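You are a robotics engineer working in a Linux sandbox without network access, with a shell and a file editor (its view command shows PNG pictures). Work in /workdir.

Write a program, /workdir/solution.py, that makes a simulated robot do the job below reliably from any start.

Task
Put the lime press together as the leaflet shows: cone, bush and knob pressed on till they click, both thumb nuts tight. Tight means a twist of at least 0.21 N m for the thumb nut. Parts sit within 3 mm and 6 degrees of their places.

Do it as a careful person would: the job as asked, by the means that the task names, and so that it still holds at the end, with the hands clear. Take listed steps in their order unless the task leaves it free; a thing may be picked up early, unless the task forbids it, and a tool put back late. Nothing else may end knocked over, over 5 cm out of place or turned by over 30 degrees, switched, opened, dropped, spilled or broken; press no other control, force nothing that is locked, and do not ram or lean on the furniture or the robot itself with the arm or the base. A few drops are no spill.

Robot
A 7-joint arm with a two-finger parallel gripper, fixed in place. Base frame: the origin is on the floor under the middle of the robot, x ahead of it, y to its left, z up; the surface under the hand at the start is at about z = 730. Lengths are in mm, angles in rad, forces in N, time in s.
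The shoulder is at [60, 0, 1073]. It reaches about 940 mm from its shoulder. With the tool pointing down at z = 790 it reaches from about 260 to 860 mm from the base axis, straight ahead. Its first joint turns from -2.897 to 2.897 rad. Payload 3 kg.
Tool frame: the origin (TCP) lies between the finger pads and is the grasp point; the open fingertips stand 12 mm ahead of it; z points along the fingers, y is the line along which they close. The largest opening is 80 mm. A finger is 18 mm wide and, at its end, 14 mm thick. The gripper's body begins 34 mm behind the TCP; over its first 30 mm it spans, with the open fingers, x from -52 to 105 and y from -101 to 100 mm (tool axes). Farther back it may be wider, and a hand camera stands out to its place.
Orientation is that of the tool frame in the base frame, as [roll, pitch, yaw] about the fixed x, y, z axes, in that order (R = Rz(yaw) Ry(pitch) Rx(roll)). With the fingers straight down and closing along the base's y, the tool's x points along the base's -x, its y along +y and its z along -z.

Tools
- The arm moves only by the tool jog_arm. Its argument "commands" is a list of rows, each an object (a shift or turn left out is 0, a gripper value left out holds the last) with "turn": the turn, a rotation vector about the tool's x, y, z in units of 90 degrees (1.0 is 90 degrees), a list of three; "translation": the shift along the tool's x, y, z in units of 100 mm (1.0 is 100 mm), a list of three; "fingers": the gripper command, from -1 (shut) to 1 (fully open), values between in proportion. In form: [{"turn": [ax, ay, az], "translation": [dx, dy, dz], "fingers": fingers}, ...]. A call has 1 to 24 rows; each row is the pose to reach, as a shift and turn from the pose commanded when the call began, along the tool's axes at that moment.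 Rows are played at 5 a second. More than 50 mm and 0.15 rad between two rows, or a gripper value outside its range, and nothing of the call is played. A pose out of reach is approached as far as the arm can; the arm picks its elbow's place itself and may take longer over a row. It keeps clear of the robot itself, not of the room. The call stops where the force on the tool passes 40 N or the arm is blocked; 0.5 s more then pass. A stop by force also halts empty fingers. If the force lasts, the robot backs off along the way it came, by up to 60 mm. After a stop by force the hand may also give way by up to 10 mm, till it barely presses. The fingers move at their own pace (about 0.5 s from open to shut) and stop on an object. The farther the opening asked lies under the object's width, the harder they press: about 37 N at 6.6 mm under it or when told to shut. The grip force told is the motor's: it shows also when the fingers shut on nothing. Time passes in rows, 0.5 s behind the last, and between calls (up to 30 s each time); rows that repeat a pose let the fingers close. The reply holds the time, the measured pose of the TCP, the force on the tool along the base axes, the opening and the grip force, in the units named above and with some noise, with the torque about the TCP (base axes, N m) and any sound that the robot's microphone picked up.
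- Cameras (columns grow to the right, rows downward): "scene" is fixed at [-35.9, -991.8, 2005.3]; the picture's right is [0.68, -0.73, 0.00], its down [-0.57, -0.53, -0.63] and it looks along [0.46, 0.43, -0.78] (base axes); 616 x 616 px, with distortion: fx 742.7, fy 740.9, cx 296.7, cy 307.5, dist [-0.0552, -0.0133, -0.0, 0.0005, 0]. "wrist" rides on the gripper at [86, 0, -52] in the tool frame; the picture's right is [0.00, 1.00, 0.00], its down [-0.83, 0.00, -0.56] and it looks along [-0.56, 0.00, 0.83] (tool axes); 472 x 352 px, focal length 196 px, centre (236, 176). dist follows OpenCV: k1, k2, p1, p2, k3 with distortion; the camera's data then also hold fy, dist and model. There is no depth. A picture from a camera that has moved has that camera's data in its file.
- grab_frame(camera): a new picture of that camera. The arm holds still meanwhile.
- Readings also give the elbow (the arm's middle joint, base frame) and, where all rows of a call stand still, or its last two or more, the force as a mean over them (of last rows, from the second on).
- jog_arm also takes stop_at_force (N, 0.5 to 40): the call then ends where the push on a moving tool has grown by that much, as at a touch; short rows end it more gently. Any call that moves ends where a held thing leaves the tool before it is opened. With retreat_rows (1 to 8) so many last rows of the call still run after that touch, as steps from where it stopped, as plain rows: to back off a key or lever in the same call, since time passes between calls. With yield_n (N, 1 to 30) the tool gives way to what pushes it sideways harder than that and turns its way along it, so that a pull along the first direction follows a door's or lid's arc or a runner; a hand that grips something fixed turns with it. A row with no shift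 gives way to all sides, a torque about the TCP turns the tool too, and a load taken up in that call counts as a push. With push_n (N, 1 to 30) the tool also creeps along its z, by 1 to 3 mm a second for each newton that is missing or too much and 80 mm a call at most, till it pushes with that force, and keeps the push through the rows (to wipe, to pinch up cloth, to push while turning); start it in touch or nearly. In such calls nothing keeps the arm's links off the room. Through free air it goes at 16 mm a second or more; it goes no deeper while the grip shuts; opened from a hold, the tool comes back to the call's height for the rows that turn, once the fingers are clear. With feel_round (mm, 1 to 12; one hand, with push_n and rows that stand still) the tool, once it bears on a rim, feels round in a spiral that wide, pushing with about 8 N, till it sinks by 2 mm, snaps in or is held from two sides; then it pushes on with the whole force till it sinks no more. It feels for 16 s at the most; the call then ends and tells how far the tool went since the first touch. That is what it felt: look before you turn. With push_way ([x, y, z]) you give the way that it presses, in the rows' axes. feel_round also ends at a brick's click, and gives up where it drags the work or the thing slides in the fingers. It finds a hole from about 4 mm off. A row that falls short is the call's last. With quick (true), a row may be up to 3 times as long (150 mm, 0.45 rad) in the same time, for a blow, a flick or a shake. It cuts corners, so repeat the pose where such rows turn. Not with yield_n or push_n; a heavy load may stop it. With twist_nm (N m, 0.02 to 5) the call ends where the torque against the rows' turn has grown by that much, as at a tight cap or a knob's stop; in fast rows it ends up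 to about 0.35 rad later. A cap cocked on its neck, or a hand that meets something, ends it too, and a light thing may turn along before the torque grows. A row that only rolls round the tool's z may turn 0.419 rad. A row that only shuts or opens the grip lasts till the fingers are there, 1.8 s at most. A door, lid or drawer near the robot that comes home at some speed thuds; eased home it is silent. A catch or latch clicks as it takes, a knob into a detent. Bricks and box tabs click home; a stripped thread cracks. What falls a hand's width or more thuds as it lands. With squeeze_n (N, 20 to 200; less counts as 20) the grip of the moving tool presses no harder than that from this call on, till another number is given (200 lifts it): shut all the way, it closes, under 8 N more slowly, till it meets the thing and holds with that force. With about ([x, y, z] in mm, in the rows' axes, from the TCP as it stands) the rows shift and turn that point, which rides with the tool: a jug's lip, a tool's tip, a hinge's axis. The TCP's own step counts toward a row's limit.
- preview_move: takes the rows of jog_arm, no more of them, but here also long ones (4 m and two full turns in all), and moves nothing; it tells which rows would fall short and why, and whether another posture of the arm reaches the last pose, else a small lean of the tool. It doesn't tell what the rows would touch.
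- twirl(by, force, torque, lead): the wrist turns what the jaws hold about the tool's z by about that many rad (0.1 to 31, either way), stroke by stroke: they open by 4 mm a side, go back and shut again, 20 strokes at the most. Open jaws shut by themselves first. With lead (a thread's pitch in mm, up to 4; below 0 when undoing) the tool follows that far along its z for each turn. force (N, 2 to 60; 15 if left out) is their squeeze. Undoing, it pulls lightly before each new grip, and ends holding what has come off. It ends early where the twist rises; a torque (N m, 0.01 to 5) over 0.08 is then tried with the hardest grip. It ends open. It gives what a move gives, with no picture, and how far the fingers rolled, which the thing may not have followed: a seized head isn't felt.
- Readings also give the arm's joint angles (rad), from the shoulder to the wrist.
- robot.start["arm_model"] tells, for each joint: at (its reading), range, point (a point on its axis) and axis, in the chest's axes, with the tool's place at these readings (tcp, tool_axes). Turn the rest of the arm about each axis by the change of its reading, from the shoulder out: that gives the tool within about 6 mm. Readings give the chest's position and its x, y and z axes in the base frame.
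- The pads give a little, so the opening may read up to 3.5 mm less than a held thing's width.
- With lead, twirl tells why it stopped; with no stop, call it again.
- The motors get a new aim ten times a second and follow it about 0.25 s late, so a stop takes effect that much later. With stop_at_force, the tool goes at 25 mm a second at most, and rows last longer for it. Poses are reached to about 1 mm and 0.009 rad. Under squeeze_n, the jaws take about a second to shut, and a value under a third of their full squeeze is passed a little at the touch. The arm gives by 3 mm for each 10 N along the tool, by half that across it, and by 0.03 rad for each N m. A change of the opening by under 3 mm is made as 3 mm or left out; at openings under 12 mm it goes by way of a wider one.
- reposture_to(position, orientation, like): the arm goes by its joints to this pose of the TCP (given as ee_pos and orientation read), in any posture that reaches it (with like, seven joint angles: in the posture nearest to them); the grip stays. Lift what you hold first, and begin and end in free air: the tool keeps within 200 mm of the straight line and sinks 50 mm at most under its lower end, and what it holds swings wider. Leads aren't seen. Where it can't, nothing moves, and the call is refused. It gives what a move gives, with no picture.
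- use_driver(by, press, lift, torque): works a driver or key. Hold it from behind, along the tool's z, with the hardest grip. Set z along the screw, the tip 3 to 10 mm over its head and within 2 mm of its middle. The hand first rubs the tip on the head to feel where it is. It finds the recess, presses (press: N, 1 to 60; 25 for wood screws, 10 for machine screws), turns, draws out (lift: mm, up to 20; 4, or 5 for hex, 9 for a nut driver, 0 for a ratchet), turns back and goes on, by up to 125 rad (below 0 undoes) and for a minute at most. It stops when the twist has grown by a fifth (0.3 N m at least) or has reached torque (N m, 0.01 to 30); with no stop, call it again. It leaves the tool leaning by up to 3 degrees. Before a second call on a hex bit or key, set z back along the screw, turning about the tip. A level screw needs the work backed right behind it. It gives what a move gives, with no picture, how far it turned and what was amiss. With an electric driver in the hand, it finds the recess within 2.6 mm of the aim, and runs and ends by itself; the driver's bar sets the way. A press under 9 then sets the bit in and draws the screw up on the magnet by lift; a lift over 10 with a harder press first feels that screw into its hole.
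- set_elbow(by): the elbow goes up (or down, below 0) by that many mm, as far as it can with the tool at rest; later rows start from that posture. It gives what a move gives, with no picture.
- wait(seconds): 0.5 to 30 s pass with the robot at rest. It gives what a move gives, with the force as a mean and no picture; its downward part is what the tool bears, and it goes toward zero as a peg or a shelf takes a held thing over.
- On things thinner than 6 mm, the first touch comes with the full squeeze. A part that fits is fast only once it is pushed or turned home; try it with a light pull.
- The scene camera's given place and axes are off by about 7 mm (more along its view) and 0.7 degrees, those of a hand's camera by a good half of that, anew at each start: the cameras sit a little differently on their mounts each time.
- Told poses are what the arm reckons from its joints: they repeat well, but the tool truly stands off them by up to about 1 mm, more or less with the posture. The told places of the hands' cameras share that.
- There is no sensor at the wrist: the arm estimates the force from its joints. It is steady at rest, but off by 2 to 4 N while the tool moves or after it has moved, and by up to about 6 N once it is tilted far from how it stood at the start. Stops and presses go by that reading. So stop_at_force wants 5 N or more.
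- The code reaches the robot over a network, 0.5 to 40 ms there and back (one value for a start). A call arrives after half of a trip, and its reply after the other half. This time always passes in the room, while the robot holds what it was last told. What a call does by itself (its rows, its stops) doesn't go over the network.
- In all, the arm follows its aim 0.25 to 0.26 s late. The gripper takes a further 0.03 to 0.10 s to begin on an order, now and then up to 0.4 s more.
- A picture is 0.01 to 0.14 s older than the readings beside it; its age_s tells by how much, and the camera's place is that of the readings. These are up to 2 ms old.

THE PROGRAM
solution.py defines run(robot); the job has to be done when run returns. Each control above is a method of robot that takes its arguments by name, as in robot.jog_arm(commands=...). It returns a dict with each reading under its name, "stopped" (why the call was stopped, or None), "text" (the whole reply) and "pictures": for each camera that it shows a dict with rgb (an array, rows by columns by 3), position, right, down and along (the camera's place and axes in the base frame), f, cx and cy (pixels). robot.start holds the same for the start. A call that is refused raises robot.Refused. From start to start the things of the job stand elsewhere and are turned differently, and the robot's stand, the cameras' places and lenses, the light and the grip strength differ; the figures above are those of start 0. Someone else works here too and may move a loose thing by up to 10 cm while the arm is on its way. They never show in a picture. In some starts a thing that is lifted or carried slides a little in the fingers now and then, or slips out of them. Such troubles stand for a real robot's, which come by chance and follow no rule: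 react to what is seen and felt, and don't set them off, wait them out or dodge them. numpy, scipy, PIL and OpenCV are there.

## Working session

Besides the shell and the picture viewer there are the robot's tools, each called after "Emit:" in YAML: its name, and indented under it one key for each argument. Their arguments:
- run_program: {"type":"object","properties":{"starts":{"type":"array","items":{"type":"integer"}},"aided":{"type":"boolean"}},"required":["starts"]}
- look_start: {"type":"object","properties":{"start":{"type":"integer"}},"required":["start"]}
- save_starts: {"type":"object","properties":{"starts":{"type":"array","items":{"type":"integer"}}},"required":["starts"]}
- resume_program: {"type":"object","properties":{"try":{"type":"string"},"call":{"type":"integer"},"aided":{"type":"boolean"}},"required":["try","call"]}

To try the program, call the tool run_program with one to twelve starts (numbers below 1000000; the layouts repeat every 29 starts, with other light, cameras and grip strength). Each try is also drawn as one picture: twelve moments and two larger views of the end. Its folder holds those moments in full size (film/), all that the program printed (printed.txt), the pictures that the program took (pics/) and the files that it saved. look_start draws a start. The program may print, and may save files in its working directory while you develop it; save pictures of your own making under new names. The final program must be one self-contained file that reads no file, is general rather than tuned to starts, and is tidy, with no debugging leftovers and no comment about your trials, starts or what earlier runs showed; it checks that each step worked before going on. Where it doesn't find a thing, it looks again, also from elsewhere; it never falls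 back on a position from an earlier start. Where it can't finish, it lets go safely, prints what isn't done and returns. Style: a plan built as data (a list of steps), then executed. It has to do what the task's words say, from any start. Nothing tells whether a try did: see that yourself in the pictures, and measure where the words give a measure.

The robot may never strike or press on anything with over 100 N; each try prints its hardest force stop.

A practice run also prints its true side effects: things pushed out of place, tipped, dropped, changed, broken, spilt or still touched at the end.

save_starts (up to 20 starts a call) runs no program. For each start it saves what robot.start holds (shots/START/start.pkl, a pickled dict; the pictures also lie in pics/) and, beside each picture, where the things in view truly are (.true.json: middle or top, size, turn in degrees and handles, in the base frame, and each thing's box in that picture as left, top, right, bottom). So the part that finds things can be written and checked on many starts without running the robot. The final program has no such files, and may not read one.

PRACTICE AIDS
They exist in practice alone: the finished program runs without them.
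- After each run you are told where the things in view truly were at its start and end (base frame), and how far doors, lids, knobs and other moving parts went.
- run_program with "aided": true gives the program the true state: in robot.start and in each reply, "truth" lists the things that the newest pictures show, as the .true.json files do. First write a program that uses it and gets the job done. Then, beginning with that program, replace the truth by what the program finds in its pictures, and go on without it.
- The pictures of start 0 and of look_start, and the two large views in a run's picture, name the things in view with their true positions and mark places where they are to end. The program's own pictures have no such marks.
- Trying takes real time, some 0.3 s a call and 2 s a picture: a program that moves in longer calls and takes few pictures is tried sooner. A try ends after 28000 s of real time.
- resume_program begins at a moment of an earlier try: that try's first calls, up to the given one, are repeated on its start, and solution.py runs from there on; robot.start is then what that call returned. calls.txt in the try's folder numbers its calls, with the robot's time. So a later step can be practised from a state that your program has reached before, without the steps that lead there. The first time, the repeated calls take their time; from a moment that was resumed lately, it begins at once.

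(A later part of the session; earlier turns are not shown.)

```bash
cd /workdir; cat dev/src/a_geom.py dev/src/b_shapes.py dev/src/c_arm.py
```

```text
"""Puts the lime press together in the leaflet's order.

The hand camera is calibrated on the stand. Parts are found by fitting their outlines to its
pictures, moves are checked against a model of the bench, and every step is checked by touch,
sound and sight. Lengths are in mm, angles in rad, forces in N.
"""
from copy import copy
from dataclasses import dataclass
from functools import cached_property
from itertools import product

import cv2
import numpy as np
from numpy.linalg import inv, norm
from scipy import ndimage
from scipy.spatial.transform import Rotation

# ---------------------------------------------------------------- geometry

PI = np.pi
DEG = PI / 180
UP = np.array([0.0, 0.0, 1.0])


def frame(position=(0, 0, 0), turn=(0, 0, 0)):
    """A 4x4 pose from a position and a rotation vector."""
    pose = np.eye(4)
    pose[:3, :3] = cv2.Rodrigues(np.array(turn, float))[0]
    pose[:3, 3] = position
    return pose


def hand_frame(point, yaw, lean=0.0, roll=0.0):
    """The tool at a point, its camera looking towards yaw, its fingers leaning that way and to the side."""
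    return frame(point, yaw * UP) @ frame(turn=(0, PI - lean, 0)) @ frame(turn=(roll, 0, 0))


def apply(pose, points):
    return np.asarray(points, float) @ pose[:3, :3].T + pose[:3, 3]


def shifted(pose, shift):
    return frame(shift) @ pose


def heading(vector):
    return np.arctan2(vector[1], vector[0])


def wrap(angle):
    return (angle + PI) % (2 * PI) - PI


def tilt_of(pose):
    return np.arccos(np.clip(pose[2, 2], -1, 1))


def ramp(value, low, high):
    return np.clip((value - low) / (high - low), 0, 1)


def spaced(start, end, step):
    """Values from start to end, both included, at most step apart."""
    span = np.max(np.abs(np.subtract(end, start)))
    return np.linspace(start, end, int(np.ceil(span / step)) + 1)


def lattice(*axes):
    return np.stack(np.meshgrid(*axes, indexing="ij"), axis=-1).astype(float)


def ring(radius, z, x=0.0, y=0.0, count=48):
    angle = np.arange(count) * 2 * PI / count
    return np.c_[x + radius * np.cos(angle), y + radius * np.sin(angle), np.full(count, float(z))]


def lathe(*profile, x=0.0, y=0.0, count=48):
    """Points on a turned surface, from its (radius, z) profile."""
    rows = [row for a, b in zip(profile, profile[1:]) for row in spaced(a, b, 20)[:-1]]
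    return np.vstack([ring(r, z, x, y, count) for r, z in rows + [profile[-1]]])


def block(x, y, z, far=None, step=10):
    """Points on a box; with far = (x, y) its section tapers to those spans at the second z."""
    near = np.array([x, y], float)
    far = near if far is None else np.array(far, float)
    counts = [len(spaced(*span, step)) for span in (x, y, z)]
    grid = np.array(list(product(*(np.linspace(0, 1, max(n, 2)) for n in counts))))
    grid = grid[((grid == 0) | (grid == 1)).any(1)]
    spans = near + grid[:, 2, None, None] * (far - near)
    flat = spans[..., 0] + grid[:, :2] * (spans[..., 1] - spans[..., 0])
    return np.c_[flat, z[0] + grid[:, 2] * (z[1] - z[0])]


def corners(x, y, z):
    return np.array(list(product(x, y, z)), float)


def rounded_plate(half_x, half_y, radius, z):
    arc = ring(radius, z) + 1e-9
    return np.vstack([arc + (sx * (half_x - radius), sy * (half_y - radius), 0)
                      for sx, sy in product((-1, 1), repeat=2)])


FACETS = np.vstack([ring(np.cos(e), np.sin(e), count=16) for e in np.arange(-60, 61, 30) * DEG]
                   + [UP, -UP])


class Solid:
    """The convex hull of some points, in a paint; one can see as deep into it as it is hollow."""

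    def __init__(self, points, paint="steel", hollow=0.0):
        self.points, self.paint, self.hollow = points, paint, hollow
        self.support = (points @ FACETS.T).max(0)
        self.low, self.high = points.min(0), points.max(0)

    def distance(self, points, reach):
        """Distances to the points, exact only below reach."""
        result = np.maximum(self.low - points, points - self.high).max(1)
        near = result < reach
        result[near] = (points[near] @ FACETS.T - self.support).max(1)
        return result

    def entry(self, eye, rays):
        """Where each ray from the eye enters the solid, in ray lengths; inf for a miss."""
        result = np.full(len(rays), np.inf)
        middle = (self.low + self.high) / 2 - eye
        aimed = norm(np.cross(rays, middle), axis=1) < norm(self.high - self.low) / 2 * norm(rays, axis=1)
        if aimed.any():
            slope = rays[aimed] @ FACETS.T + 1e-12
            crossing = (self.support - FACETS @ eye) / slope
            enter = np.where(slope < 0, crossing, 0).max(1)
            leave = np.where(slope > 0, crossing, np.inf).min(1)
            result[aimed] = np.where(enter < leave, enter + self.hollow, np.inf)
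        return result


@dataclass
class Rim:
    """A circular edge on a face that looks along the part's z (facing 1) or against it (-1)."""
    points: np.ndarray
    facing: int = 1
    paint: str = "hole"


class Shape:
    def __init__(self, *solids, rims=()):
        self.solids, self.rims, self.paint = solids, rims, solids[0].paint
        self.points = np.vstack([solid.points for solid in solids])
        self.middle = (self.points.min(0) + self.points.max(0)) / 2
        self.radius = norm(self.points - self.middle, axis=1).max()


@dataclass(eq=False)
class Body:
    shape: Shape
    pose: np.ndarray

    @property
    def middle(self):
        return apply(self.pose, self.shape.middle)

    def distance(self, points, reach=100.0):
        local = apply(inv(self.pose), points)
        return np.min([solid.distance(local, reach) for solid in self.shape.solids], axis=0)

    def entry(self, eye, rays):
        eye, rays = apply(inv(self.pose), eye), rays @ self.pose[:3, :3]
        return np.min([solid.entry(eye, rays) for solid in self.shape.solids], axis=0)


def clearance(poses, bodies, points):
    """For each pose, the least distance from points given in its frame to any of the bodies."""
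    placed = points @ poses[:, :3, :3].transpose(0, 2, 1) + poses[:, None, :3, 3]
    least, size = np.full(len(poses), 60.0), norm(points, axis=1).max()
    for body in bodies:
        near = body.distance(poses[:, :3, 3], 0) < size + 30
        if near.any():
            away = body.distance(placed[near].reshape(-1, 3), 30).reshape(near.sum(), -1)
            least[near] = np.minimum(least[near], away.min(1))
    return least


# ---------------------------------------------------------------- the kit, the bench and the hand

BOARD_TOP, TABLE_TOP = 742.0, 730.0
POST_Y, POST_TOP, STUD_TOP = 68.0, 150.0, 175.0
STUD_PROFILE = (4, POST_TOP), (4, STUD_TOP - 1), (3, STUD_TOP)

STAND = Shape(
    Solid(np.vstack([rounded_plate(54.8, 84.8, 20.6, z) for z in (1.6, 13.2)]), "green"),
    *(Solid(lathe((7, 14), (7, POST_TOP), y=y)) for y in (-POST_Y, POST_Y)),
    *(Solid(lathe(*STUD_PROFILE, y=y)) for y in (-POST_Y, POST_Y)))
STUD = Shape(Solid(lathe(*STUD_PROFILE)))
CUP = Shape(Solid(lathe((28.2, 0), (29.2, 1), (29.2, 59.6))), rims=[Rim(ring(25.7, 59.6))])
SIEVE = Shape(Solid(lathe((25.2, 0), (25.2, 7.7)), "orange"), Solid(lathe((29, 7.7), (29, 23.8)), "orange", hollow=14))
CONE = Shape(Solid(lathe((17.9, 0), (17.9, 16.5), (14.9, 25), (9.4, 32), (0.5, 37)), "gold"))
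PLUNGER = Shape(Solid(lathe((24.4, 0), (24.4, 38.2), (22.2, 42.2))), Solid(lathe((5, 42.2), (5, 125))))
BAR = Shape(Solid(block((-85, 85), (-16, 16), (0, 12)), "green"),
            rims=[Rim(ring(r, 12, x=x)) for r, x in ((4.3, -POST_Y), (8.8, 0), (4.3, POST_Y))])
BUSH = Shape(Solid(lathe((8.6, 0), (8.6, 10)), "gold"), Solid(lathe((13.9, 10), (13.9, 21)), "gold"),
             rims=[Rim(ring(5.4, 21)), Rim(ring(5.4, 0), -1)])
NUT = Shape(Solid(lathe((8.5, 0), (8.5, 5.1)), "dark"), Solid(lathe((14.7, 5.1), (14.7, 17)), "dark"),
            rims=[Rim(ring(4.2, 17)), Rim(ring(4.2, 0), -1)])
KNOB = Shape(Solid(lathe((12, 0), (12, 9)), "red"),
             Solid(lathe((12, 9), (18.9, 13.5), (18.9, 25.4), (12.6, 31)), "red"), rims=[Rim(ring(5.2, 0), -1)])

# The bench, from the foot of the stand: x towards the back wall, y to the left.
BOARD_X, BOARD_Y = (-200, 160), (-430, 430)
GROUND = Shape(Solid(corners(BOARD_X, BOARD_Y, (-60, 0))),
               Solid(corners((-430, 200), (-900, 500), (-60, TABLE_TOP - BOARD_TOP))))
SURROUNDS = Shape(
    Solid(corners((149, 200), BOARD_Y, (-60, 14))),
    Solid(lathe((6, -60), (6, 18), x=-90, y=-260)),
    Solid(corners((174, 400), (-1200, 700), (-700, 1200))),
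    Solid(corners((-1200, 400), (492, 700), (-700, 1200))),
    Solid(np.vstack([corners((-98, 200), (-880, -434), (-12,)), corners((56, 200), (-880, -434), (254,))])))


FINGERTIP = 12.0


def finger_solids(gap):
    """The fingers in the tool's frame, at an opening."""
    def across(side, inner, outer):
        return side * (gap / 2 + inner), side * (gap / 2 + outer)

    return [solid for s in (-1, 1) for solid in (
        Solid(block((-9, 9), across(s, 0, 14), (FINGERTIP, -9), step=7)),
        Solid(block((-9, 9), across(s, 5, 15), (-5, -36), far=((-11, 11), across(s, 1, 28)), step=8)))]


def pads(gap):
    """The black pads of the fingers, as the camera sees them."""
    return Shape(*(Solid(corners((-7.8, 9.2), (s * (gap / 2 - 0.4), s * (gap / 2 + 9.2)), (-5.9, 9.4)), "dark")
                   for s in (-1, 1)))


PALM = Solid(block((-20, 20), (-100, 100), (-34, -100), far=((-32, 32), (-103, 103))))
HAND_POINTS = np.vstack([
    PALM.points,
    block((-52, -25), (-18, 18), (-54, -96)),
    block((74, 112), (-16, 16), (-44, -77)),
    block((72, 96), (-9, 9), (-70, -112), far=((28, 52), (-9, 9))),
    lathe((45, -100), (45, -160), count=24),
    block((-28, 28), (-105, -45), (-108, -152), step=15)])


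@dataclass(frozen=True)
class Seat:
    """Where a part belongs. Heights are those of the part's foot above the stand's."""
    part: str
    onto: str               # what the part has to be lined up with
    entry: float            # the height at which it meets that
    height: float           # the height at which it ends
    proud: float = 0.0      # how far above that it rests till it is made fast
    y: float = 0.0          # its place across the stand
    peeks: tuple = (0,)     # sideways shifts from which the camera sees past it


@dataclass(eq=False)
class Part(Body):
    """A part of the kit. Its pose is None while it isn't known."""
    name: str
    width: float            # between the fingers
    waist: float            # the height of that width above its foot
    hold: float             # the TCP's height above its foot in a straight grip
    round: bool = True
    seat: Seat = None
    fast: bool = False


class Bench:
    """What is known of the bench: where its fixed things, the stand and the parts are."""

    def __init__(self, parts):
        self.parts = parts
        self.ground, self.surrounds = Body(GROUND, None), Body(SURROUNDS, None)
        self.stand = Body(STAND, None)

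    @property
    def site(self):
        return self.ground.pose

    def set_site(self, pose):
        self.ground.pose = self.surrounds.pose = self.stand.pose = pose

    @property
    def press(self):
        return [self.stand] + [part for part in self.parts if part.seat]

    def part_in(self, seat):
        return next((part for part in self.parts if part.seat is seat), None)

    def move_press(self, pose):
        change = pose @ inv(self.stand.pose)
        for body in self.press:
            body.pose = change @ body.pose

    def things(self, but=()):
        return [body for body in (self.stand, *self.parts) if body.pose is not None and body not in but]

    def levels(self, point, doubt=25.0):
        """The heights at which something near the point may be standing."""
        x, y, _ = apply(inv(self.site), point)
        inside = min(x - BOARD_X[0], y - BOARD_Y[0], BOARD_Y[1] - y)
        return [BOARD_TOP] * bool(inside > -doubt) + [TABLE_TOP] * bool(inside < doubt)


# ---------------------------------------------------------------- the arm

class Trouble(Exception):
    """Something didn't go as planned; the step may be tried again."""


class Refusal(Trouble):
    """The robot wouldn't make a move."""


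class Linkage:
    """The arm's kinematics. Every method works on a whole batch of postures."""

    def __init__(self, start):
        model = start["arm_model"]
        chest = np.eye(4)
        chest[:3, :3], chest[:3, 3] = np.transpose(start["chest axes"]), start["chest position"]
        self.home, self.range = np.array(model["at"]), np.array(model["range"])
        self.points = apply(chest, model["point"])
        axes = np.array(model["axis"]) @ chest[:3, :3].T
        self.axes = axes / norm(axes, axis=1, keepdims=True)
        turn = Rotation.from_matrix(np.transpose(model["tool_axes"])).as_rotvec()
        self.tool = chest @ frame(model["tcp"], turn)
        self.twists = np.zeros((7, 4, 4))
        for twist, axis, point in zip(self.twists, self.axes, self.points):
            twist[:3, :3], twist[:3, 3] = np.cross(np.eye(3), axis), np.cross(point, axis)
        self.shoulder, elbow, wrist = self.points[[1, 3, 5]]
        side, motor = self.axes[5], apply(self.tool, (0, 0, -207))
        self.balls = (
            [(2, p, 85) for p in np.linspace(self.shoulder, elbow, 5)[2:]]
            + [(4, p, 80) for p in np.linspace(elbow, wrist, 8)[:4]]
            + [(4, p + 75 * side, 52) for p in np.linspace(wrist, wrist - 200 * self.axes[4], 6)]
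            + [(4, wrist + d * side, 62) for d in (0, 40, 76)]
            + [(5, p, 54) for p in (motor, (motor + wrist) / 2, apply(self.tool, (0, 0, -245)))])

    def links(self, postures):
        """How each link has moved from its place at the start."""
        angles = (np.atleast_2d(postures) - self.home)[..., None, None]
        steps = np.eye(4) + np.sin(angles) * self.twists + (1 - np.cos(angles)) * (self.twists @ self.twists)
        for joint in range(1, 7):
            steps[:, joint] = steps[:, joint - 1] @ steps[:, joint]
        return steps

    def pose(self, posture):
        return self.links(posture)[0, 6] @ self.tool

    def reach(self, goals, seeds, rounds=14):
        """The postures nearest the seeds that put the tool at the goals, and which of them do."""
        postures = np.array(seeds, float)
        for _ in range(rounds):
            links = self.links(postures)
            tools = links[:, 6] @ self.tool
            turn = Rotation.from_matrix(goals[:, :3, :3] @ tools[:, :3, :3].transpose(0, 2, 1))
            error = np.c_[(goals - tools)[:, :3, 3] / 300, turn.as_rotvec()]
            axes = np.einsum("njab,jb->nja", links[..., :3, :3], self.axes)
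            points = np.einsum("njab,jb->nja", links[..., :3, :3], self.points) + links[..., :3, 3]
            rates = np.concatenate([np.cross(axes, tools[:, None, :3, 3] - points) / 300, axes], axis=2)
            weights = np.linalg.solve(rates.transpose(0, 2, 1) @ rates + 1e-4 * np.eye(6), error[..., None])
            step = (rates @ weights)[..., 0]
            postures += step / np.maximum(1, np.abs(step).max(1, keepdims=True) / 0.4)
        room = np.minimum(postures - self.range[:, 0], self.range[:, 1] - postures)
        return postures, (norm(error, axis=1) < 1e-3) & (room.min(1) > 0.15) & (postures[:, 3] > 0.62)

    def seeds(self, goals, swivel):
        """Postures with the elbow up, swung sideways by swivel, that suit the goals roughly."""
        wrists = goals[:, :3, 3] - 207 * goals[:, :3, 2] - self.shoulder
        azimuth = heading(wrists.T)
        roll = azimuth - heading(goals[:, :3, 1].T) + PI / 2
        middle = self.range[6].mean()
        return np.transpose(np.broadcast_arrays(
            azimuth - swivel, 0.4, swivel, 1.9, 0, 0.9, middle + wrap(roll - middle)))

    def track(self, posture, shift):
        """The postures at every 10 mm of a straight shift of the tool, and whether each is in reach."""
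        tool, parts = self.pose(posture), np.linspace(np.zeros(3), shift, int(norm(shift) / 10 + 0.9) + 1)
        goals = np.array([shifted(tool, part) for part in parts])
        return self.reach(goals, np.tile(posture, (len(goals), 1)), rounds=8)

    def clearance(self, postures, bodies, hand_points):
        """For each posture, the least distance from the arm and hand to any of the bodies."""
        links = self.links(postures)
        least = clearance(links[:, 6] @ self.tool, bodies, hand_points)
        balls = np.stack([links[:, link, :3] @ np.append(p, 1) for link, p, _ in self.balls], axis=1)
        radii = np.array([radius for _, _, radius in self.balls])
        for body in bodies:
            away = body.distance(balls.reshape(-1, 3), 120).reshape(len(links), -1) - radii
            least = np.minimum(least, away.min(1))
        return least


class Arm:
    """The robot's controls, in terms of poses in the base frame."""

    def __init__(self, robot):
        self.robot, self.state = robot, robot.start
        self.aim, self.clicked = self.pose, False

    @property
    def pose(self):
        turn = Rotation.from_euler("xyz", self.state["orientation"])
        return frame(self.state["ee_pos"], turn.as_rotvec())

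    @property
    def posture(self):
        return np.array(self.state["joint angles"], float)

    @property
    def gap(self):
        return self.state["finger_gap"]

    def command(self, control, aim=None, **arguments):
        """Runs a control that is meant to end at aim; tells whether it ran to its end."""
        try:
            self.state = getattr(self.robot, control)(**arguments)
        except self.robot.Refused as refusal:
            raise Refusal(f"the robot refused {control}: {refusal}") from None
        self.clicked |= any(sound in str(self.state.get("heard")) for sound in ("snap", "click"))
        finished = not self.state["stopped"]
        self.aim = aim if finished and aim is not None else self.pose
        return finished

    def slide(self, goal, step=30.0, **options):
        """Moves the tool along a straight line; tells whether it got there."""
        change = inv(self.aim) @ goal
        shift, turn = change[:3, 3], Rotation.from_matrix(change[:3, :3]).as_rotvec()
        count = int(max(norm(shift) / step, norm(turn) / 0.1)) + 1
        if count > 24:
            halfway = self.aim @ frame(shift / 2, turn / 2)
            return self.slide(halfway, step, **options) and self.slide(goal, step, **options)
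        rows = [{"translation": (part * shift / 100).tolist(), "turn": (part * turn / (PI / 2)).tolist()}
                for part in np.arange(1, count + 1) / count]
        return self.command("jog_arm", goal, commands=rows, **options)

    def swing(self, goal, posture):
        """Moves joint by joint to the goal; tells whether it got there."""
        angles = Rotation.from_matrix(goal[:3, :3]).as_euler("xyz")
        return self.command("reposture_to", goal, position=goal[:3, 3].tolist(),
                            orientation=angles.tolist(), like=posture.tolist())

    def set_gap(self, gap, **options):
        row = {"fingers": float(np.clip(gap / 40 - 1, -1, 1))}
        self.command("jog_arm", self.aim, commands=[row], **options)

    def push_down(self, force, shift=(0, 0, 0)):
        """Pushes with the force, for a moment or along a shift."""
        axes = self.aim[:3, :3]
        steps = np.linspace(0, 1, int(np.clip(norm(shift) / 5, 8, 24)))
        rows = [{"translation": (step / 100 * axes.T @ shift).tolist()} for step in steps]
        self.command("jog_arm", commands=rows, push_n=force, push_way=(-axes[2]).tolist())

    def stopped_by(self, *words):
        return any(word in (self.state["stopped"] or "") for word in words)
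```

```bash
cd /workdir; cat dev/src/d_move.py dev/src/e_eye.py
```

```text
# ---------------------------------------------------------------- moving without touching

@dataclass(eq=False)
class Approach:
    """A tool pose, the hover pose that leads straight to it, and the arm's posture there."""
    goal: np.ndarray
    hover: np.ndarray
    posture: np.ndarray
    cost: float


class Mover:
    """Chooses and makes moves that keep the arm, the hand and its load clear of known bodies."""

    LEVERS = np.array([800, 800, 500, 550, 250, 250, 130])
    SWIVELS = (0, -0.45, 0.45, -0.9, 0.9)
    RISES = (0, 30, 60, 90, 120, 160, 220, 300)
    MARGINS = (16, 9, 4)

    def __init__(self, arm, bench):
        self.arm, self.bench, self.linkage = arm, bench, Linkage(arm.robot.start)
        self.load = self.grip = self.perch = self.target = None
        self.failures = []

    @property
    def ground(self):
        return [] if self.bench.site is None else [self.bench.ground]

    def obstacles(self, but=()):
        return [] if self.bench.site is None else [self.bench.surrounds, *self.bench.things((self.load, *but))]

    def hand_points(self, gap, laden=True):
        points = [HAND_POINTS] + [solid.points for solid in finger_solids(gap)]
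        if laden and self.load:
            points.append(apply(self.grip, self.load.shape.points))
        return np.vstack(points)

    def choose(self, goals, costs, gap, rises=0.0, close=(), least=3.0, onward=(0, 0, 0), limit=np.inf):
        """The cheapest of the goals that can be approached from a rise above it, or None.

        The hand may come very near the ground and the close bodies, and its load may touch them.
        It must also be free to make the onward shift from the goal. Goals like those that have led to
        trouble cost more.
        """
        goals = np.array(goals)
        costs, rises = (np.broadcast_to(values, len(goals)) for values in (costs, rises))
        for failure in self.failures:
            costs = costs + np.exp(-np.square((goals - failure) / (0.6, 0.6, 0.6, 30)).sum((1, 2)))
        starts = [self.perch.posture, self.arm.posture] if self.perch else [self.arm.posture]
        hand, laden = self.hand_points(gap, laden=False), self.hand_points(gap)
        checks = (self.obstacles(but=close), laden), (close, hand), (self.ground, hand)

        def penalty(measure, batch):
            room, near, above = (measure(batch, *check) for check in checks)
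            fits = (room >= least) & (np.minimum(near, above) >= 0.8)
            return np.where(fits, 1.2 * ramp(room, 18, 3) ** 2 + 0.5 * ramp(near, 12, 1) ** 2, np.inf)

        best, shut_in = Approach(None, None, None, limit), set()
        for batch in np.array_split(np.argsort(costs), len(goals) // 32 + 1):
            if costs[batch[0]] > best.cost - 0.05:
                break
            batch = batch[costs[batch] + penalty(clearance, goals[batch]) < best.cost]
            if not len(batch):
                continue
            batch, swivels = (grid.ravel() for grid in np.meshgrid(batch, self.SWIVELS))
            postures, reached = self.linkage.reach(goals[batch], self.linkage.seeds(goals[batch], swivels))
            efforts = costs[batch] + 0.3 * np.abs(swivels) + 0.03 * norm(postures - self.arm.posture, axis=1)
            bounds = np.where(reached, efforts + penalty(self.linkage.clearance, postures), np.inf)
            for i in np.argsort(bounds):
                if bounds[i] >= best.cost - 0.05 or batch[i] in shut_in:
                    continue
                goal, rise = goals[batch[i]], rises[batch[i]] * UP
                (up, can_rise), (on, can_shift) = (self.linkage.track(postures[i], way) for way in (rise, onward))
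                total = efforts[i] + penalty(self.linkage.clearance, np.vstack([up, on])).max()
                if total < best.cost and can_rise.all() and can_shift.all():
                    if any(self.route(start, up[-1], laden) for start in starts):
                        best = Approach(goal, shifted(goal, rise), up[-1], total)
                    else:
                        shut_in.add(batch[i])
        return best if best.goal is not None else None

    def route(self, start, end, points):
        """A way between postures, or None: the shifts out from both ends, and the posture to swing to."""
        bodies = self.ground + self.obstacles()

        def room(postures):
            return self.linkage.clearance(postures, bodies, points)

        def exits(posture):
            inward = (self.linkage.shoulder - self.linkage.pose(posture)[:3, 3])[:2]
            options = []
            for way in (UP, np.append(0.6 * inward / norm(inward), 0.8)):
                path, reached = self.linkage.track(posture, self.RISES[-1] * way)
                rooms = room(path)
                free = reached & (rooms >= min(3, rooms[0] - 1.5))
                options.append([(rise * way, path[rise // 10], rooms[rise // 10])
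                                for rise in self.RISES if free[1:rise // 10 + 1].all()])
            return max(options, key=len)

        def is_free(first, last, margin):
            count = int(np.abs(first - last) @ self.LEVERS / max(margin, 6)) + 2
            return all(room(np.linspace(first, last, n)[1:-1]).min() >= margin for n in (8, count + 1))

        if room([start, end]).min() >= self.MARGINS[0] and is_free(start, end, self.MARGINS[0]):
            return np.zeros(3), np.zeros(3), end
        pairs = sorted(product(exits(start), exits(end)), key=lambda pair: norm([pair[0][0], pair[1][0]]))
        hemmed = max(min(up[2], down[2]) for up, down in pairs)
        for margin in self.MARGINS if hemmed > 5 else (hemmed - 1.5,):
            for up, down in pairs:
                if min(up[2], down[2]) >= margin and is_free(up[1], down[1], margin):
                    return up[0], down[0], down[1]
        return None

    def travel(self, approach):
        """Goes to the approach's hover pose, by way of the perch if there is no nearer way."""
        points = self.hand_points(self.arm.gap)
        route = self.route(self.arm.posture, approach.posture, points)
        if route is None and self.perch not in (None, approach):
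            self.travel(self.perch)
            route = self.route(self.arm.posture, approach.posture, points)
        self.target = approach.goal
        if route is None:
            raise Trouble("there is no free way for the arm")
        rise, sink, posture = route
        self.slide(shifted(self.arm.aim, rise))
        self.swing(shifted(approach.hover, sink), posture)
        self.slide(approach.hover)

    def swing(self, goal, posture):
        """Swings the joints to the posture, in two halves where the tool's way is much curved."""
        halfway = (self.arm.posture + posture) / 2
        middle = self.linkage.pose(halfway)
        if norm((middle - (self.arm.pose + goal) / 2)[:3, 3]) < 120:
            try:
                return self.check(self.arm.swing(goal, posture))
            except Refusal:
                if np.abs(posture - halfway).max() < 0.1:
                    return self.slide(goal)
        self.swing(middle, halfway)
        return self.swing(goal, posture)

    def slide(self, goal, step=30.0):
        if not np.allclose(goal, self.arm.aim):
            self.check(self.arm.slide(goal, step))

    def feel(self, goal, force=8.0, within=0.0):
        """Moves gently towards the goal; tells whether it got there, or within so much, before a touch."""
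        finished = self.arm.slide(goal, 4.0, stop_at_force=force)
        self.check_load()
        return finished or norm((self.arm.pose - goal)[:3, 3]) < within

    def check(self, finished):
        self.check_load()
        if not finished:
            raise Trouble(f"a move ended early: {self.arm.state['stopped']}")

    def check_load(self):
        if self.load and (self.arm.gap < 4 or self.arm.stopped_by("left the tool")):
            lost, self.load = self.load, None
            lost.pose = None
            raise Trouble(f"the {lost.name} slipped out of the fingers")


# ---------------------------------------------------------------- seeing

HUES = {"green": (140, 45), "gold": (43, 12), "orange": (22, 9), "red": (0, 11)}


def camera_frame(shot):
    pose = np.eye(4)
    pose[:3] = np.transpose([shot["right"], shot["down"], shot["along"], shot["position"]])
    return pose


def sample(image, pixels):
    """An image's values at an array (rows, columns, 2) of pixels."""
    pixels = pixels.astype(np.float32)
    return cv2.remap(image, pixels[..., 0], pixels[..., 1], cv2.INTER_LINEAR, borderMode=cv2.BORDER_REPLICATE)


@dataclass
class Outline:
    """Points on a body's visible edges: in its own frame, in the picture, and their outward normals."""
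    points: np.ndarray
    pixels: np.ndarray
    normals: np.ndarray
    paints: np.ndarray


class Picture:
    """A picture of the hand camera, balanced so that the board is white."""

    def __init__(self, shot, eye, gap):
        self.eye, self.hand = eye, camera_frame(shot) @ inv(eye.told_mount)
        self.focal, self.centre = shot["f"], np.array([shot["cx"], shot["cy"]])
        self.size = np.array(shot["rgb"].shape[1::-1])
        self.blinds = [Body(Shape(PALM, *finger_solids(gap)), self.hand)]
        rgb = shot["rgb"].astype(np.float32) + 1
        light = rgb.mean(2)
        bright = light >= np.median(light)
        cast = np.median(rgb[bright] / light[bright, None], axis=0)
        self.colour = (rgb / cast / np.percentile(light, 85)).astype(np.float32)
        self.grain = float(np.median(np.sqrt(np.square(np.gradient(self.smooth, axis=1)).mean(2))))

    @property
    def smooth(self):
        return cv2.GaussianBlur(self.colour, (0, 0), 0.7)

    @property
    def camera(self):
        return self.hand @ self.eye.mount

    def pixels(self, seen):
        """Pixels of points given in the camera's frame."""
        return seen[..., :2] / np.maximum(seen[..., 2:], 1) * self.focal + self.centre

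    def project(self, points):
        return self.pixels(apply(inv(self.camera), points))

    def rays(self, pixels):
        return np.c_[(pixels - self.centre) / self.focal, np.ones(len(pixels))] @ self.camera[:3, :3].T

    def inside(self, pixels, border=3):
        return ((pixels > border) & (pixels < self.size - 1 - border)).all(-1)

    def depths(self, pixels, bodies):
        """How deep in the picture the nearest of the bodies lies at each pixel."""
        eye, rays = self.camera[:3, 3], self.rays(pixels)
        return np.min([body.entry(eye, rays) for body in bodies], axis=0)

    def shows(self, body, others):
        """The share of the body that is in the picture and not hidden by the hand or the others."""
        seen = apply(inv(self.camera) @ body.pose, body.shape.points[::5])
        pixels = self.pixels(seen)
        clear = self.depths(pixels, [*self.blinds, *others]) > seen[:, 2]
        return np.mean(clear & self.inside(pixels) & (seen[:, 2] > 20))

    def silhouette(self, bodies, grow=2):
        mask = np.zeros(self.size[::-1], np.uint8)
        for body in bodies:
            for solid in body.shape.solids:
                seen = apply(inv(self.camera) @ body.pose, solid.points)
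                if (seen[:, 2] > 5).any():
                    hull = cv2.convexHull(self.pixels(seen[seen[:, 2] > 5]).round().astype(np.int32))
                    cv2.fillConvexPoly(mask, hull, 1)
        return cv2.dilate(mask, np.ones((2 * grow + 1,) * 2, np.uint8)) > 0

    @cached_property
    def paints(self):
        """For each paint, how well each pixel matches it."""
        hue, saturation, value = cv2.split(cv2.cvtColor(self.smooth, cv2.COLOR_RGB2HSV))
        vivid = ramp(saturation * value / (value + 0.06), 0.18, 0.36)
        maps = {name: vivid * ramp(np.abs((hue - middle + 180) % 360 - 180), 1.3 * span, 0.8 * span)
                for name, (middle, span) in HUES.items()}
        maps["dark"] = ramp(np.log(value), -0.25, -1.6) * (1 - vivid)
        maps["steel"] = (1 - vivid) * ramp(value, 0.2, 0.34)
        return maps

    @cached_property
    def edge_maps(self):
        """How clearly an edge passes each pixel, for eight directions of its normal."""
        right, down = np.gradient(self.smooth, axis=(1, 0))
        across = [np.sqrt(np.square(x * right + y * down).mean(2)) for x, y, _ in ring(1, 0, count=16)[:8].tolist()]
        return np.float16([ramp(across[i] - across[i - 4], self.grain, 2 * self.grain + 0.025) for i in range(8)])

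    def edge_strength(self, pixels, normals):
        direction = np.round(heading(normals.T) * 8 / PI).astype(int) % 8
        column, row = np.moveaxis(np.clip(pixels.round().astype(int), 0, self.size - 1), -1, 0)
        return self.edge_maps[direction, row, column]

    def trace(self, seen, spacing):
        """Samples the hull of points in the camera's frame: the points, pixels and outward normals."""
        seen = seen[seen[:, 2] > 8]
        if len(seen) < 3:
            return np.zeros((0, 3)), np.zeros((0, 2)), np.zeros((0, 2))
        first = seen[cv2.convexHull(self.pixels(seen).astype(np.float32), returnPoints=False)[:, 0]]
        second = np.roll(first, -1, axis=0)
        sides = self.pixels(second) - self.pixels(first)
        lengths = norm(sides, axis=1) + 1e-9
        ends = np.cumsum(lengths)
        marks = np.arange(spacing / 2, ends[-1], spacing)
        side = np.searchsorted(ends, marks)
        first, second = first[side], second[side]
        part = (1 - (ends[side] - marks) / lengths[side])[:, None]
        part = part * first[:, 2:] / (part * first[:, 2:] + (1 - part) * second[:, 2:])
        points = first + part * (second - first)
        pixels, normals = self.pixels(points), sides[side, ::-1] * (1, -1) / lengths[side, None]
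        keep = self.inside(pixels)
        return points[keep], pixels[keep], normals[keep]

    def outline(self, body, others=None, spacing=2.0):
        """The body's edges that neither itself nor, if given, the hand and the others hide."""
        relative = inv(self.camera) @ body.pose
        eye = inv(relative)[:3, 3]
        rims = [rim for rim in body.shape.rims if rim.facing * (eye[2] - rim.points[0, 2]) > 0.2 * norm(eye)]
        pieces = []
        for piece in (*body.shape.solids, *rims):
            seen, pixels, normals = self.trace(apply(relative, piece.points), spacing)
            rays = self.rays(pixels + 2 * normals) @ body.pose[:3, :3]
            keep = np.ones(len(seen), bool)
            for solid in body.shape.solids:
                if solid is not piece:
                    keep &= solid.entry(eye, rays) >= (np.inf if solid.paint == piece.paint else seen[:, 2] - 6)
            pieces.append((seen[keep], pixels[keep], normals[keep], np.full(keep.sum(), piece.paint, object)))
        seen, pixels, normals, paints = (np.concatenate(column) for column in zip(*pieces))
        keep = np.ones(len(seen), bool)
        if others is not None:
            for offset in (-1.5, 2.5):
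                keep &= self.depths(pixels + offset * normals, [*self.blinds, *others]) > seen[:, 2] - 1
        return Outline(apply(inv(relative), seen[keep]), pixels[keep], normals[keep], paints[keep])

    def find_edges(self, outline, reach):
        """Looks along the outline's normals: the likeliest edge pixel on each, and its quality."""
        steps = np.arange(-reach - 2, reach + 2.1, 0.5)
        lines = outline.pixels[:, None] + steps[:, None] * outline.normals[:, None]
        along = outline.normals[:, None, ::-1] * (1, -1)
        values = np.mean([sample(self.colour, lines + side * along) for side in (-0.8, 0, 0.8)], axis=0)
        slope = np.sqrt(np.square(values[:, 3:-1] + values[:, 4:] - values[:, 1:-3] - values[:, :-4]).mean(2)) / 3
        before, peak, after = slope[:, 1:-3], slope[:, 2:-2], slope[:, 3:-1]
        quality = ramp(peak, self.grain, 2 * self.grain + 0.04) * (peak >= before) * (peak >= after)
        for paint in set(outline.paints) - {"steel"}:
            rows = outline.paints == paint
            inner = -4 * values[rows].mean(2) if paint == "hole" else sample(self.paints[paint], lines[rows])
            quality[rows] *= ramp(inner[:, :-8] - inner[:, 8:], 0, 0.5)
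        steps = steps[4:-4]
        best = np.arange(len(lines)), np.argmax(quality * peak ** 0.3 * np.exp(-0.5 * (steps / reach) ** 2), axis=1)
        before, peak, after = before[best], peak[best], after[best]
        fine = np.clip((before - after) / np.minimum(before - 2 * peak + after, -1e-6) / 4, -0.25, 0.25)
        return outline.pixels + (steps[best[1]] + fine)[:, None] * outline.normals, quality[best]


class Eye:
    """The hand camera: where it sits, and fitting bodies to its pictures."""

    def __init__(self, arm):
        self.arm = arm
        self.mount = self.told_mount = inv(arm.pose) @ camera_frame(arm.robot.start["pictures"]["wrist"])
        self.bleed = 0.25

    def snap(self):
        return Picture(self.arm.robot.grab_frame(camera="wrist")["pictures"]["wrist"], self, self.arm.gap)

    def calibrate(self, stand, pictures):
        """Learns the camera's place from the pads and its turn from the stand; tells the stand's pose."""
        spread, turn = (10, 10, 0, 0, 0, 0.05), (0.01, 0.01, 0.01)
        pose = self.fit(stand, spread, pictures, [], (12, 8, 5, 3, 2, 1.5, 1.5), slack=(5, 5, 5, *turn, 0.3))
        from_hand = [copy(picture) for picture in pictures]
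        for picture in from_hand:
            picture.hand = np.eye(4)
        self.fit(Body(pads(self.arm.gap), np.eye(4)), np.zeros(6), from_hand, None, slack=(1, 1, 1, 0, 0, 0, 0))
        return self.fit(Body(stand.shape, pose), spread, pictures, [], (2, 1.5, 1.5), slack=(0, 0, 0, *turn, 0))

    def fit(self, body, spread, pictures, others, reaches=(4, 2.5, 1.5), slack=(0,) * 7):
        """The pose near the body's at which its edges lie on those in the pictures.

        The spread tells how far it may be shifted along, and turned about, its own axes. The slack
        tells the same for the camera in the tool's frame, and for the bleeding of light across edges.
        """
        mount, bleed, pivot = self.mount, self.bleed, body.shape.middle
        ways = np.diag([*spread, *slack])
        ways = ways[ways.any(1)]

        def model(values):
            change = values @ ways
            return (body.pose @ frame(pivot + change[:3], change[3:6]) @ frame(-pivot),
                    frame(change[6:9], change[9:12]) @ mount, bleed + change[12])

        def misses(pose, mount, bleed):
            return np.concatenate([
                ((picture.pixels(apply(inv(picture.hand @ mount) @ pose, outline.points)) - edges)
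                 * outline.normals).sum(1) - bleed * np.where(outline.paints == "hole", 0, 1)
                for picture, outline, edges, _ in found])

        values, pose, unit = np.zeros(len(ways)), body.pose, np.eye(len(ways))
        for reach in reaches:
            outlines = [(picture, picture.outline(Body(body.shape, pose), others)) for picture in pictures]
            found = [(picture, outline, *picture.find_edges(outline, reach))
                     for picture, outline in outlines if len(outline.points)]
            if not found:
                break
            quality = np.concatenate([item[3] for item in found])
            miss = misses(*model(values))
            rates = np.transpose([(misses(*model(values + 0.01 * way)) - miss) / 0.01 for way in unit])
            step = np.zeros(len(values))
            for scale in (reach, reach / 2, reach / 4, reach / 4):
                weights = 3 * quality / (1 + ((miss + rates @ step) / scale) ** 2)
                step = -np.linalg.solve(rates.T * weights @ rates + unit, rates.T @ (weights * miss) + values)
            values = values + step
            pose, self.mount, self.bleed = model(values)
        return pose

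    def sweep(self, body, shifts, pictures, others):
        """Roughly how well the body's outline suits the pictures at each of the shifts."""
        total, count = np.zeros(len(shifts)), 0.5
        for picture in pictures:
            depth = apply(inv(picture.camera), body.middle)[2]
            if depth < 40 or not picture.inside(picture.project(body.middle), 0):
                continue
            scale = picture.focal / depth
            outline = picture.outline(body, others, spacing=scale * body.shape.radius / 9)
            painted = outline.paints == body.shape.paint
            if painted.sum() < 10:
                continue
            pixels = picture.project(apply(body.pose, outline.points) + shifts[:, None])
            if body.shape.paint == "steel":
                match = picture.edge_strength(pixels, outline.normals)
            else:
                paint, margin = picture.paints[body.shape.paint], (1 + 2 * scale) * outline.normals
                match = (sample(paint, pixels - margin) - sample(paint, pixels + margin))[:, painted]
            total, count = total + match.mean(1, dtype=float), count + 1
        return total / count

    def likeness(self, body, pictures, others):
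        """From 0 to 1, how well the pictures bear out the body: by its edges and by its paint."""
        matched, due, shared, covered = 0.0, 1e-6, 0.0, 1e-6
        paint = body.shape.paint
        for picture in pictures:
            outline = picture.outline(body, others)
            if len(outline.points) < 8:
                continue
            found, quality = picture.find_edges(outline, 1.5)
            miss = ((outline.pixels - found) * outline.normals).sum(1) - self.bleed
            matched += quality @ np.exp(-0.5 * (miss / 0.8) ** 2)
            due += np.where(outline.paints == "hole", 0.6, 1).sum()
            painted = Body(Shape(*(s for s in body.shape.solids if s.paint == paint)), body.pose)
            extent = picture.project(apply(body.pose, painted.shape.points))
            low, high = extent.min(0), extent.max(0)
            low, high = low - 0.2 * (high - low), high + 0.2 * (high - low)
            grid = np.stack(np.meshgrid(*np.linspace(low, high, 22).T), axis=-1).reshape(-1, 2)
            grid = grid[picture.inside(grid)]
            if not len(grid):
                continue
            depth = picture.depths(grid, [painted])
            clear = picture.depths(grid, [*picture.blinds, *others]) >= depth
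            own, match = np.isfinite(depth)[clear], sample(picture.paints[paint], grid[:, None])[clear, 0]
            shared += match[own].sum()
            covered += own.sum() + (0 if paint == "steel" else match[~own].sum())
        by_chance = 0.2 if paint == "steel" else 0
        return float(ramp(matched / due * (shared / covered) ** 0.5, by_chance, 1))
```

```bash
cd /workdir; cat dev/src/f_find.py dev/src/g_scout.py
```

```text
# ---------------------------------------------------------------- finding things in pictures

class Finder:
    """Works out from pictures where parts are and which way up."""

    AREA = (-370, 160), (-490, 470)
    RESTS = ((0, 1.0), (PI, 0.95))
    ASKEW, SURE = 0.85, 0.5

    def __init__(self, eye, bench):
        self.eye, self.bench = eye, bench

    def patches(self, part, pictures):
        """The likeliest spots for a painted part: where all pictures show its paint."""
        step = 6.0
        grid = apply(self.bench.site, lattice(*(np.arange(*span, step) for span in (*self.AREA, (-6, 220)))))
        total, count = np.zeros(grid.shape[:3]), np.full(grid.shape[:3], 0.7)
        for picture in pictures:
            pixels = picture.project(grid).reshape(len(grid), -1, 2)
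            hidden = picture.silhouette([*picture.blinds, *self.bench.things(but=[part])])
            clear = picture.inside(pixels) & (sample(hidden.astype(np.float32), pixels) < 0.5)
            total += (clear * sample(picture.paints[part.shape.paint], pixels)).reshape(total.shape)
            count += clear.reshape(total.shape)
        width = 0.4 * part.shape.radius / step
        spot, around = (ndimage.gaussian_filter(total / count, (w, w, 0.7)) for w in (width, 3 * width))
        match = (spot - around) * np.linspace(1, 0.5, grid.shape[2])
        peaks = (match == ndimage.maximum_filter(match, (5, 5, 9))) & (match > 0.25 * match.max())
        return grid[peaks][np.argsort(-match[peaks])[:8]]

    def tiles(self):
        """Spots all over the bench."""
        return apply(self.bench.site, lattice(*(np.arange(*span, 48) + 24 for span in self.AREA), [20])).reshape(-1, 3)

    def guesses(self, part, spot, askew):
        """Poses about a spot to start from: each with its likelihood, and whether it stands flat."""
        middle = part.shape.middle
        spins = [0] if part.round else np.arange(12) * PI / 12
        for level, (tilt, chance), spin in product(self.bench.levels(spot), self.RESTS[:1 + part.round], spins):
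            pose = frame((*spot[:2], level + middle[2]), spin * UP) @ frame(turn=(tilt, 0, 0))
            yield pose @ frame(-middle), chance, True
        if askew:
            tilts = product((PI / 4, PI / 2, 3 * PI / 4), np.arange(12) * PI / 6) if part.round else ()
            for tilt, spin in (*tilts, *product((0, PI)[:1 + part.round], spins)):
                pose = frame(spot, spin * UP) @ frame(turn=(tilt, 0, 0))
                yield pose @ frame(-middle), self.ASKEW * (1 - 0.02 * tilt), False

    def locate(self, part, spots, pictures, askew, reach=24):
        """The pose near one of the spots that suits the pictures best, and how well."""
        others = self.bench.things(but=[part])
        across = np.arange(-reach, reach + 1, 3)
        shifts = {True: lattice(across, across, [0]).reshape(-1, 3),
                  False: lattice(across, across, (-12, -8, -4, 0, 4, 8, 12)).reshape(-1, 3)}
        starts = {True: [], False: []}
        for spot in spots:
            for pose, chance, flat in self.guesses(part, spot, askew):
                scores = self.eye.sweep(Body(part.shape, pose), shifts[flat], pictures, None)
                pose = shifted(pose, shifts[flat][scores.argmax()])
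                middle = apply(pose, [part.shape.middle])
                if all(other.distance(middle)[0] > 4 for other in others):
                    starts[flat].append((scores.max() * chance, pose, chance))
        best = (0.0, None)
        for flat, options in starts.items():
            tilt = 0 if flat else 0.3
            spread = (5, 5, 2 if flat else 5, tilt, tilt, 0 if part.round else 0.15)
            for _, pose, chance in sorted(options, key=lambda option: -option[0])[:6]:
                pose = self.eye.fit(Body(part.shape, pose), spread, pictures, others, (6, 4, 3, 2, 1.5))
                body = Body(part.shape, pose)
                shown = ramp(sum(picture.shows(body, others) for picture in pictures), 0.2, 0.9)
                likeness = chance * shown * self.support(body, others) * self.eye.likeness(body, pictures, others)
                best = max(best, (likeness, pose), key=lambda option: option[0])
        return best

    def settle(self, part, pictures):
        """The part's pose, made level if it is as good as standing on the bench."""
        axis = part.pose[:3, 2]
        level = frame(turn=np.cross(axis, UP) * np.sign(axis[2]))[:3, :3]
        pose = frame(part.middle)
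        pose[:3, :3] = level @ part.pose[:3, :3]
        pose = pose @ frame(-part.shape.middle)
        above = min((part.middle[2] - part.shape.middle[2] - z for z in self.bench.levels(part.middle)), key=abs)
        if abs(axis[2]) < np.cos(5 * DEG) or abs(above) > 3.5:
            return part.pose
        spread = (3, 3, 0, 0, 0, 0 if part.round else 0.03)
        return self.eye.fit(Body(part.shape, shifted(pose, -above * UP)), spread, pictures, self.bench.things(but=[part]))

    def support(self, body, others):
        """1 for a body that rests on something, less for one that floats or is sunk in the ground."""
        points = apply(body.pose, body.shape.points)
        above = self.bench.ground.distance(points).min()
        gap = min([above] + [max(other.distance(points).min(), 0) for other in others])
        return 0.5 + 0.5 * np.exp(-0.5 * (gap / 3) ** 2)

    def search(self, part, pictures):
        """The part's pose anywhere on the bench, and how well it suits the pictures."""
        spots = self.tiles() if part.shape.paint == "steel" else self.patches(part, pictures)
        best = self.locate(part, spots, pictures, askew=False)
        if best[0] > self.SURE:
            spots = [apply(best[1], part.shape.middle)]
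        return max(best, self.locate(part, spots, pictures, askew=True), key=lambda option: option[0])

    def recheck(self, part, pictures):
        """The part's pose if it has shifted a little at most, and how well that suits the pictures."""
        others = self.bench.things(but=[part])
        tilted = 0.1 < tilt_of(part.pose) < PI - 0.1
        spread = (1, 1, 1, 0, 0, 0) if tilted else (3, 3, 0, 0, 0, 0 if part.round else 0.03)
        pose = self.eye.fit(part, spread, pictures, others, (6, 3, 2, 1.5))
        return self.eye.likeness(Body(part.shape, pose), pictures, others), pose

    def stand(self, pictures):
        """The stand's pose, facing away from the robot, and how well it suits the pictures."""
        grid = lattice(*[np.arange(-1100, 1100, 10)] * 2, [BOARD_TOP])[:, :, 0]
        views = [(picture, picture.project(grid + 14 * UP)) for picture in pictures]
        green = sum(sample(picture.paints["green"], pixels) * picture.inside(pixels) for picture, pixels in views)
        green = ndimage.gaussian_filter(green, 4)
        peaks = (green == ndimage.maximum_filter(green, 11)) & (green > 0.15)
        shifts = lattice(*[np.arange(-60, 61, 4)] * 2, [0]).reshape(-1, 3)
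        starts = []
        for spot, turn in product(grid[peaks][np.argsort(-green[peaks])[:3]], np.arange(-12, 12) * PI / 24):
            body = Body(STAND, frame(spot, (heading(spot) + turn) * UP))
            scores = self.eye.sweep(body, shifts, pictures, None)
            starts.append((scores.max(), shifted(body.pose, shifts[scores.argmax()])))
        best = (0.0, None)
        for _, pose in sorted(starts, key=lambda option: -option[0])[:5]:
            load = [Body(part.shape, pose @ inv(self.bench.stand.pose) @ part.pose) for part in self.bench.press[1:]]
            pose = self.eye.fit(Body(STAND, pose), (8, 8, 0, 0, 0, 0.1), pictures, load, (6, 3, 2, 1.5))
            best = max(best, (self.eye.likeness(Body(STAND, pose), pictures, load), pose), key=lambda option: option[0])
        return best


# ---------------------------------------------------------------- looking about

class Scout:
    """Takes the hand camera to where it can see, and keeps the model of the bench true."""

    FOUND = 0.3

    def __init__(self, mover):
        self.mover, self.arm, self.bench = mover, mover.arm, mover.bench
        self.eye = Eye(self.arm)
        self.finder = Finder(self.eye, self.bench)
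        self.surveys = 0

    def look_from(self, *poses):
        """Pictures from those of the tool poses that can be reached."""
        pictures = []
        for pose in poses:
            approach = self.mover.choose([pose], 0, self.arm.gap, least=10)
            if approach:
                self.mover.travel(approach)
                pictures.append(self.eye.snap())
        return pictures

    def look_at(self, body, count=2):
        """Close pictures of a body from different sides."""
        distance, points = 170 + 1.2 * body.shape.radius, apply(body.pose, body.shape.points[::7])
        blinds = self.mover.obstacles(but=[body])
        goals, costs, yaws = [], [], []
        for yaw, lean, scale in product(np.arange(12) * PI / 6, (0, 15 * DEG), (1, 1.3, 1.7)):
            camera = hand_frame((0, 0, 0), yaw, lean) @ self.eye.mount
            spot = body.middle - scale * distance * camera[:3, 2]
            hidden = np.mean(np.min([blind.entry(spot, points - spot) for blind in blinds], axis=0) < 1)
            goals.append(hand_frame(spot - camera[:3, 3], yaw, lean))
            costs.append(scale + lean + 3 * hidden)
            yaws.append(yaw)
        pictures = []
        for _ in range(count):
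            approach = self.mover.choose(goals, costs, self.arm.gap, least=16)
            if approach is None:
                raise Trouble("there is no place to look from")
            self.mover.travel(approach)
            pictures.append(self.eye.snap())
            costs = costs + 2 * np.exp(-(wrap(np.array(yaws) - heading(-approach.goal[:3, 0])) / 0.9) ** 2)
        return pictures

    def find_bench(self):
        """Finds the stand from high up, and with it the bench that it stands on."""
        scene, shoulder = self.arm.robot.start["pictures"]["scene"], self.mover.linkage.shoulder
        eye, along = np.array(scene["position"]), np.array(scene["along"])
        ahead = heading(eye + along * (BOARD_TOP - eye[2]) / along[2] - shoulder)
        self.mover.slide(shifted(self.arm.aim, (1100 - self.arm.aim[2, 3]) * UP))
        for radius, turn in product((380, 470), (0, 0.5, -0.5, 1.0, -1.0)):
            pose = frame(shoulder, (ahead + turn) * UP) @ hand_frame((radius, 0, 100), 0)
            self.mover.perch = self.mover.choose([pose], 0, self.arm.gap)
            pictures = self.look_from(pose)
            likeness, pose = self.finder.stand(pictures)
            note('bench', round(likeness, 2))
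            if likeness > 0.22:
                self.bench.set_site(pose)
                return pictures
        raise Trouble("the stand can't be found")

    def survey(self):
        """Pictures of the whole bench, from other places each time."""
        back, side, yaw = ((-170, 260, 0), (-110, 200, 0.5), (-230, 230, -0.5))[self.surveys % 3]
        self.surveys += 1
        self.mover.travel(self.mover.perch)
        if not self.mover.load:
            self.arm.set_gap(80)
        return self.look_from(*(self.bench.site @ hand_frame((back, y, 350), yaw * np.sign(y - 1), -12 * DEG)
                                for y in (-side, 0, side)))

    def begin(self):
        """Finds the stand, calibrates the camera on it, and finds the parts."""
        wide = self.find_bench() + self.survey()
        site = self.bench.site
        wide += self.look_from(*(site @ hand_frame((0, 0, 290), yaw) for yaw in np.arange(-1, 3) * PI / 2))
        near = self.look_from(*(site @ hand_frame((0, side * POST_Y, 205), yaw)
                                for side, yaw in ((1, PI / 2), (1, 0), (-1, 0), (-1, -PI / 2))))
        self.bench.set_site(self.eye.calibrate(self.bench.stand, wide + near))
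        self.find_lost(wide)

    def find_lost(self, pictures):
        """Looks in the pictures for every loose part whose place isn't known."""
        lost = [part for part in self.bench.parts if part.pose is None]
        for part in sorted(lost, key=lambda part: (part.shape.paint in ("steel", "dark"), -part.shape.radius)):
            likeness, pose = self.finder.search(part, pictures)
            note('find', part.name, round(likeness, 2), part if pose is None else Body(part.shape, pose))
            part.pose = pose if likeness > self.FOUND else None

    def review(self, pictures, but):
        """Finds anew the loose parts that should be in the last picture but aren't."""
        picture = pictures[-1]
        for part in self.bench.things(but=[but, *self.bench.press]):
            if picture.shows(part, self.bench.things(but=[part])) > 0.8:
                likeness, _ = self.finder.recheck(part, [picture])
                note('review', part.name, round(likeness, 2)) if likeness < 0.35 else None
                if likeness < 0.12:
                    part.pose = None

    def inspect(self, part):
        """Finds out from close by just how a loose part lies."""
        for _ in range(5):
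            if part.pose is None:
                self.find_lost(self.survey())
                continue
            aimed, pictures = part.middle, self.look_at(part)
            likeness, pose = self.finder.locate(part, [aimed], pictures, askew=True)
            note('inspect', part.name, round(likeness, 2), part if pose is None else Body(part.shape, pose))
            part.pose = pose if likeness > self.FOUND else None
            self.review(pictures, but=part)
            if any(other.pose is None for other in self.bench.parts):
                self.find_lost(pictures)
            if part.pose is not None and norm(part.middle - aimed) < 25:
                part.pose = self.finder.settle(part, pictures)
                return
        raise Trouble(f"the {part.name} can't be found")

    def track_press(self, pictures, focus=(0, 0, 0)):
        """Measures where the stand is now, most truly at a point of its frame."""
        stand = self.bench.stand
        others = self.bench.things(but=[stand, self.mover.load])
        rough = Body(STAND, self.eye.fit(stand, (6, 6, 0, 0, 0, 0.06), pictures, others, reaches=(12, 8, 4, 2.5)))
        fits = [Body(STAND, self.eye.fit(start, (0.8, 0.8, 0.5, 0.002, 0.002, 0.01), pictures, others, (2, 1.5, 1.5)))
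                for start in (stand, rough)]
        scores = [self.eye.likeness(body, pictures, others) for body in fits]
        if max(scores) < 0.2:
            raise Trouble("the stand isn't where it was")
        best = fits[scores[1] > 1.15 * scores[0]].pose
        point = apply(best, focus)
        pose = frame((*point[:2], BOARD_TOP + focus[2]), heading(best[:3, 0]) * UP) @ frame(np.negative(focus))
        note('track', np.round(scores, 2), (inv(stand.pose) @ pose)[:2, 3], round(heading((inv(stand.pose) @ pose)[:3, 0]) / DEG, 2), 'rough', (inv(stand.pose) @ rough.pose)[:2, 3], pose[:2, 3]) if max(scores) < 0.35 or norm((pose - stand.pose)[:2, 3]) > 1.2 else None
        self.bench.move_press(pose)

    def take_stock(self):
        """Looks over the whole bench and finds whatever isn't where it was."""
        pictures, stand = self.survey(), self.bench.stand
        likeness, pose = self.finder.stand(pictures)
        before = self.eye.likeness(stand, pictures, self.bench.press[1:])
        note('stock', round(before, 2), round(likeness, 2), None if pose is None else (inv(stand.pose) @ pose)[:2, 3])
        if likeness > max(0.22, 1.3 * before):
            self.bench.move_press(pose)
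        for part in self.bench.things(but=[self.mover.load, *self.bench.press]):
            if self.finder.recheck(part, pictures)[0] < 0.15:
                part.pose = None
        self.find_lost(pictures)
```

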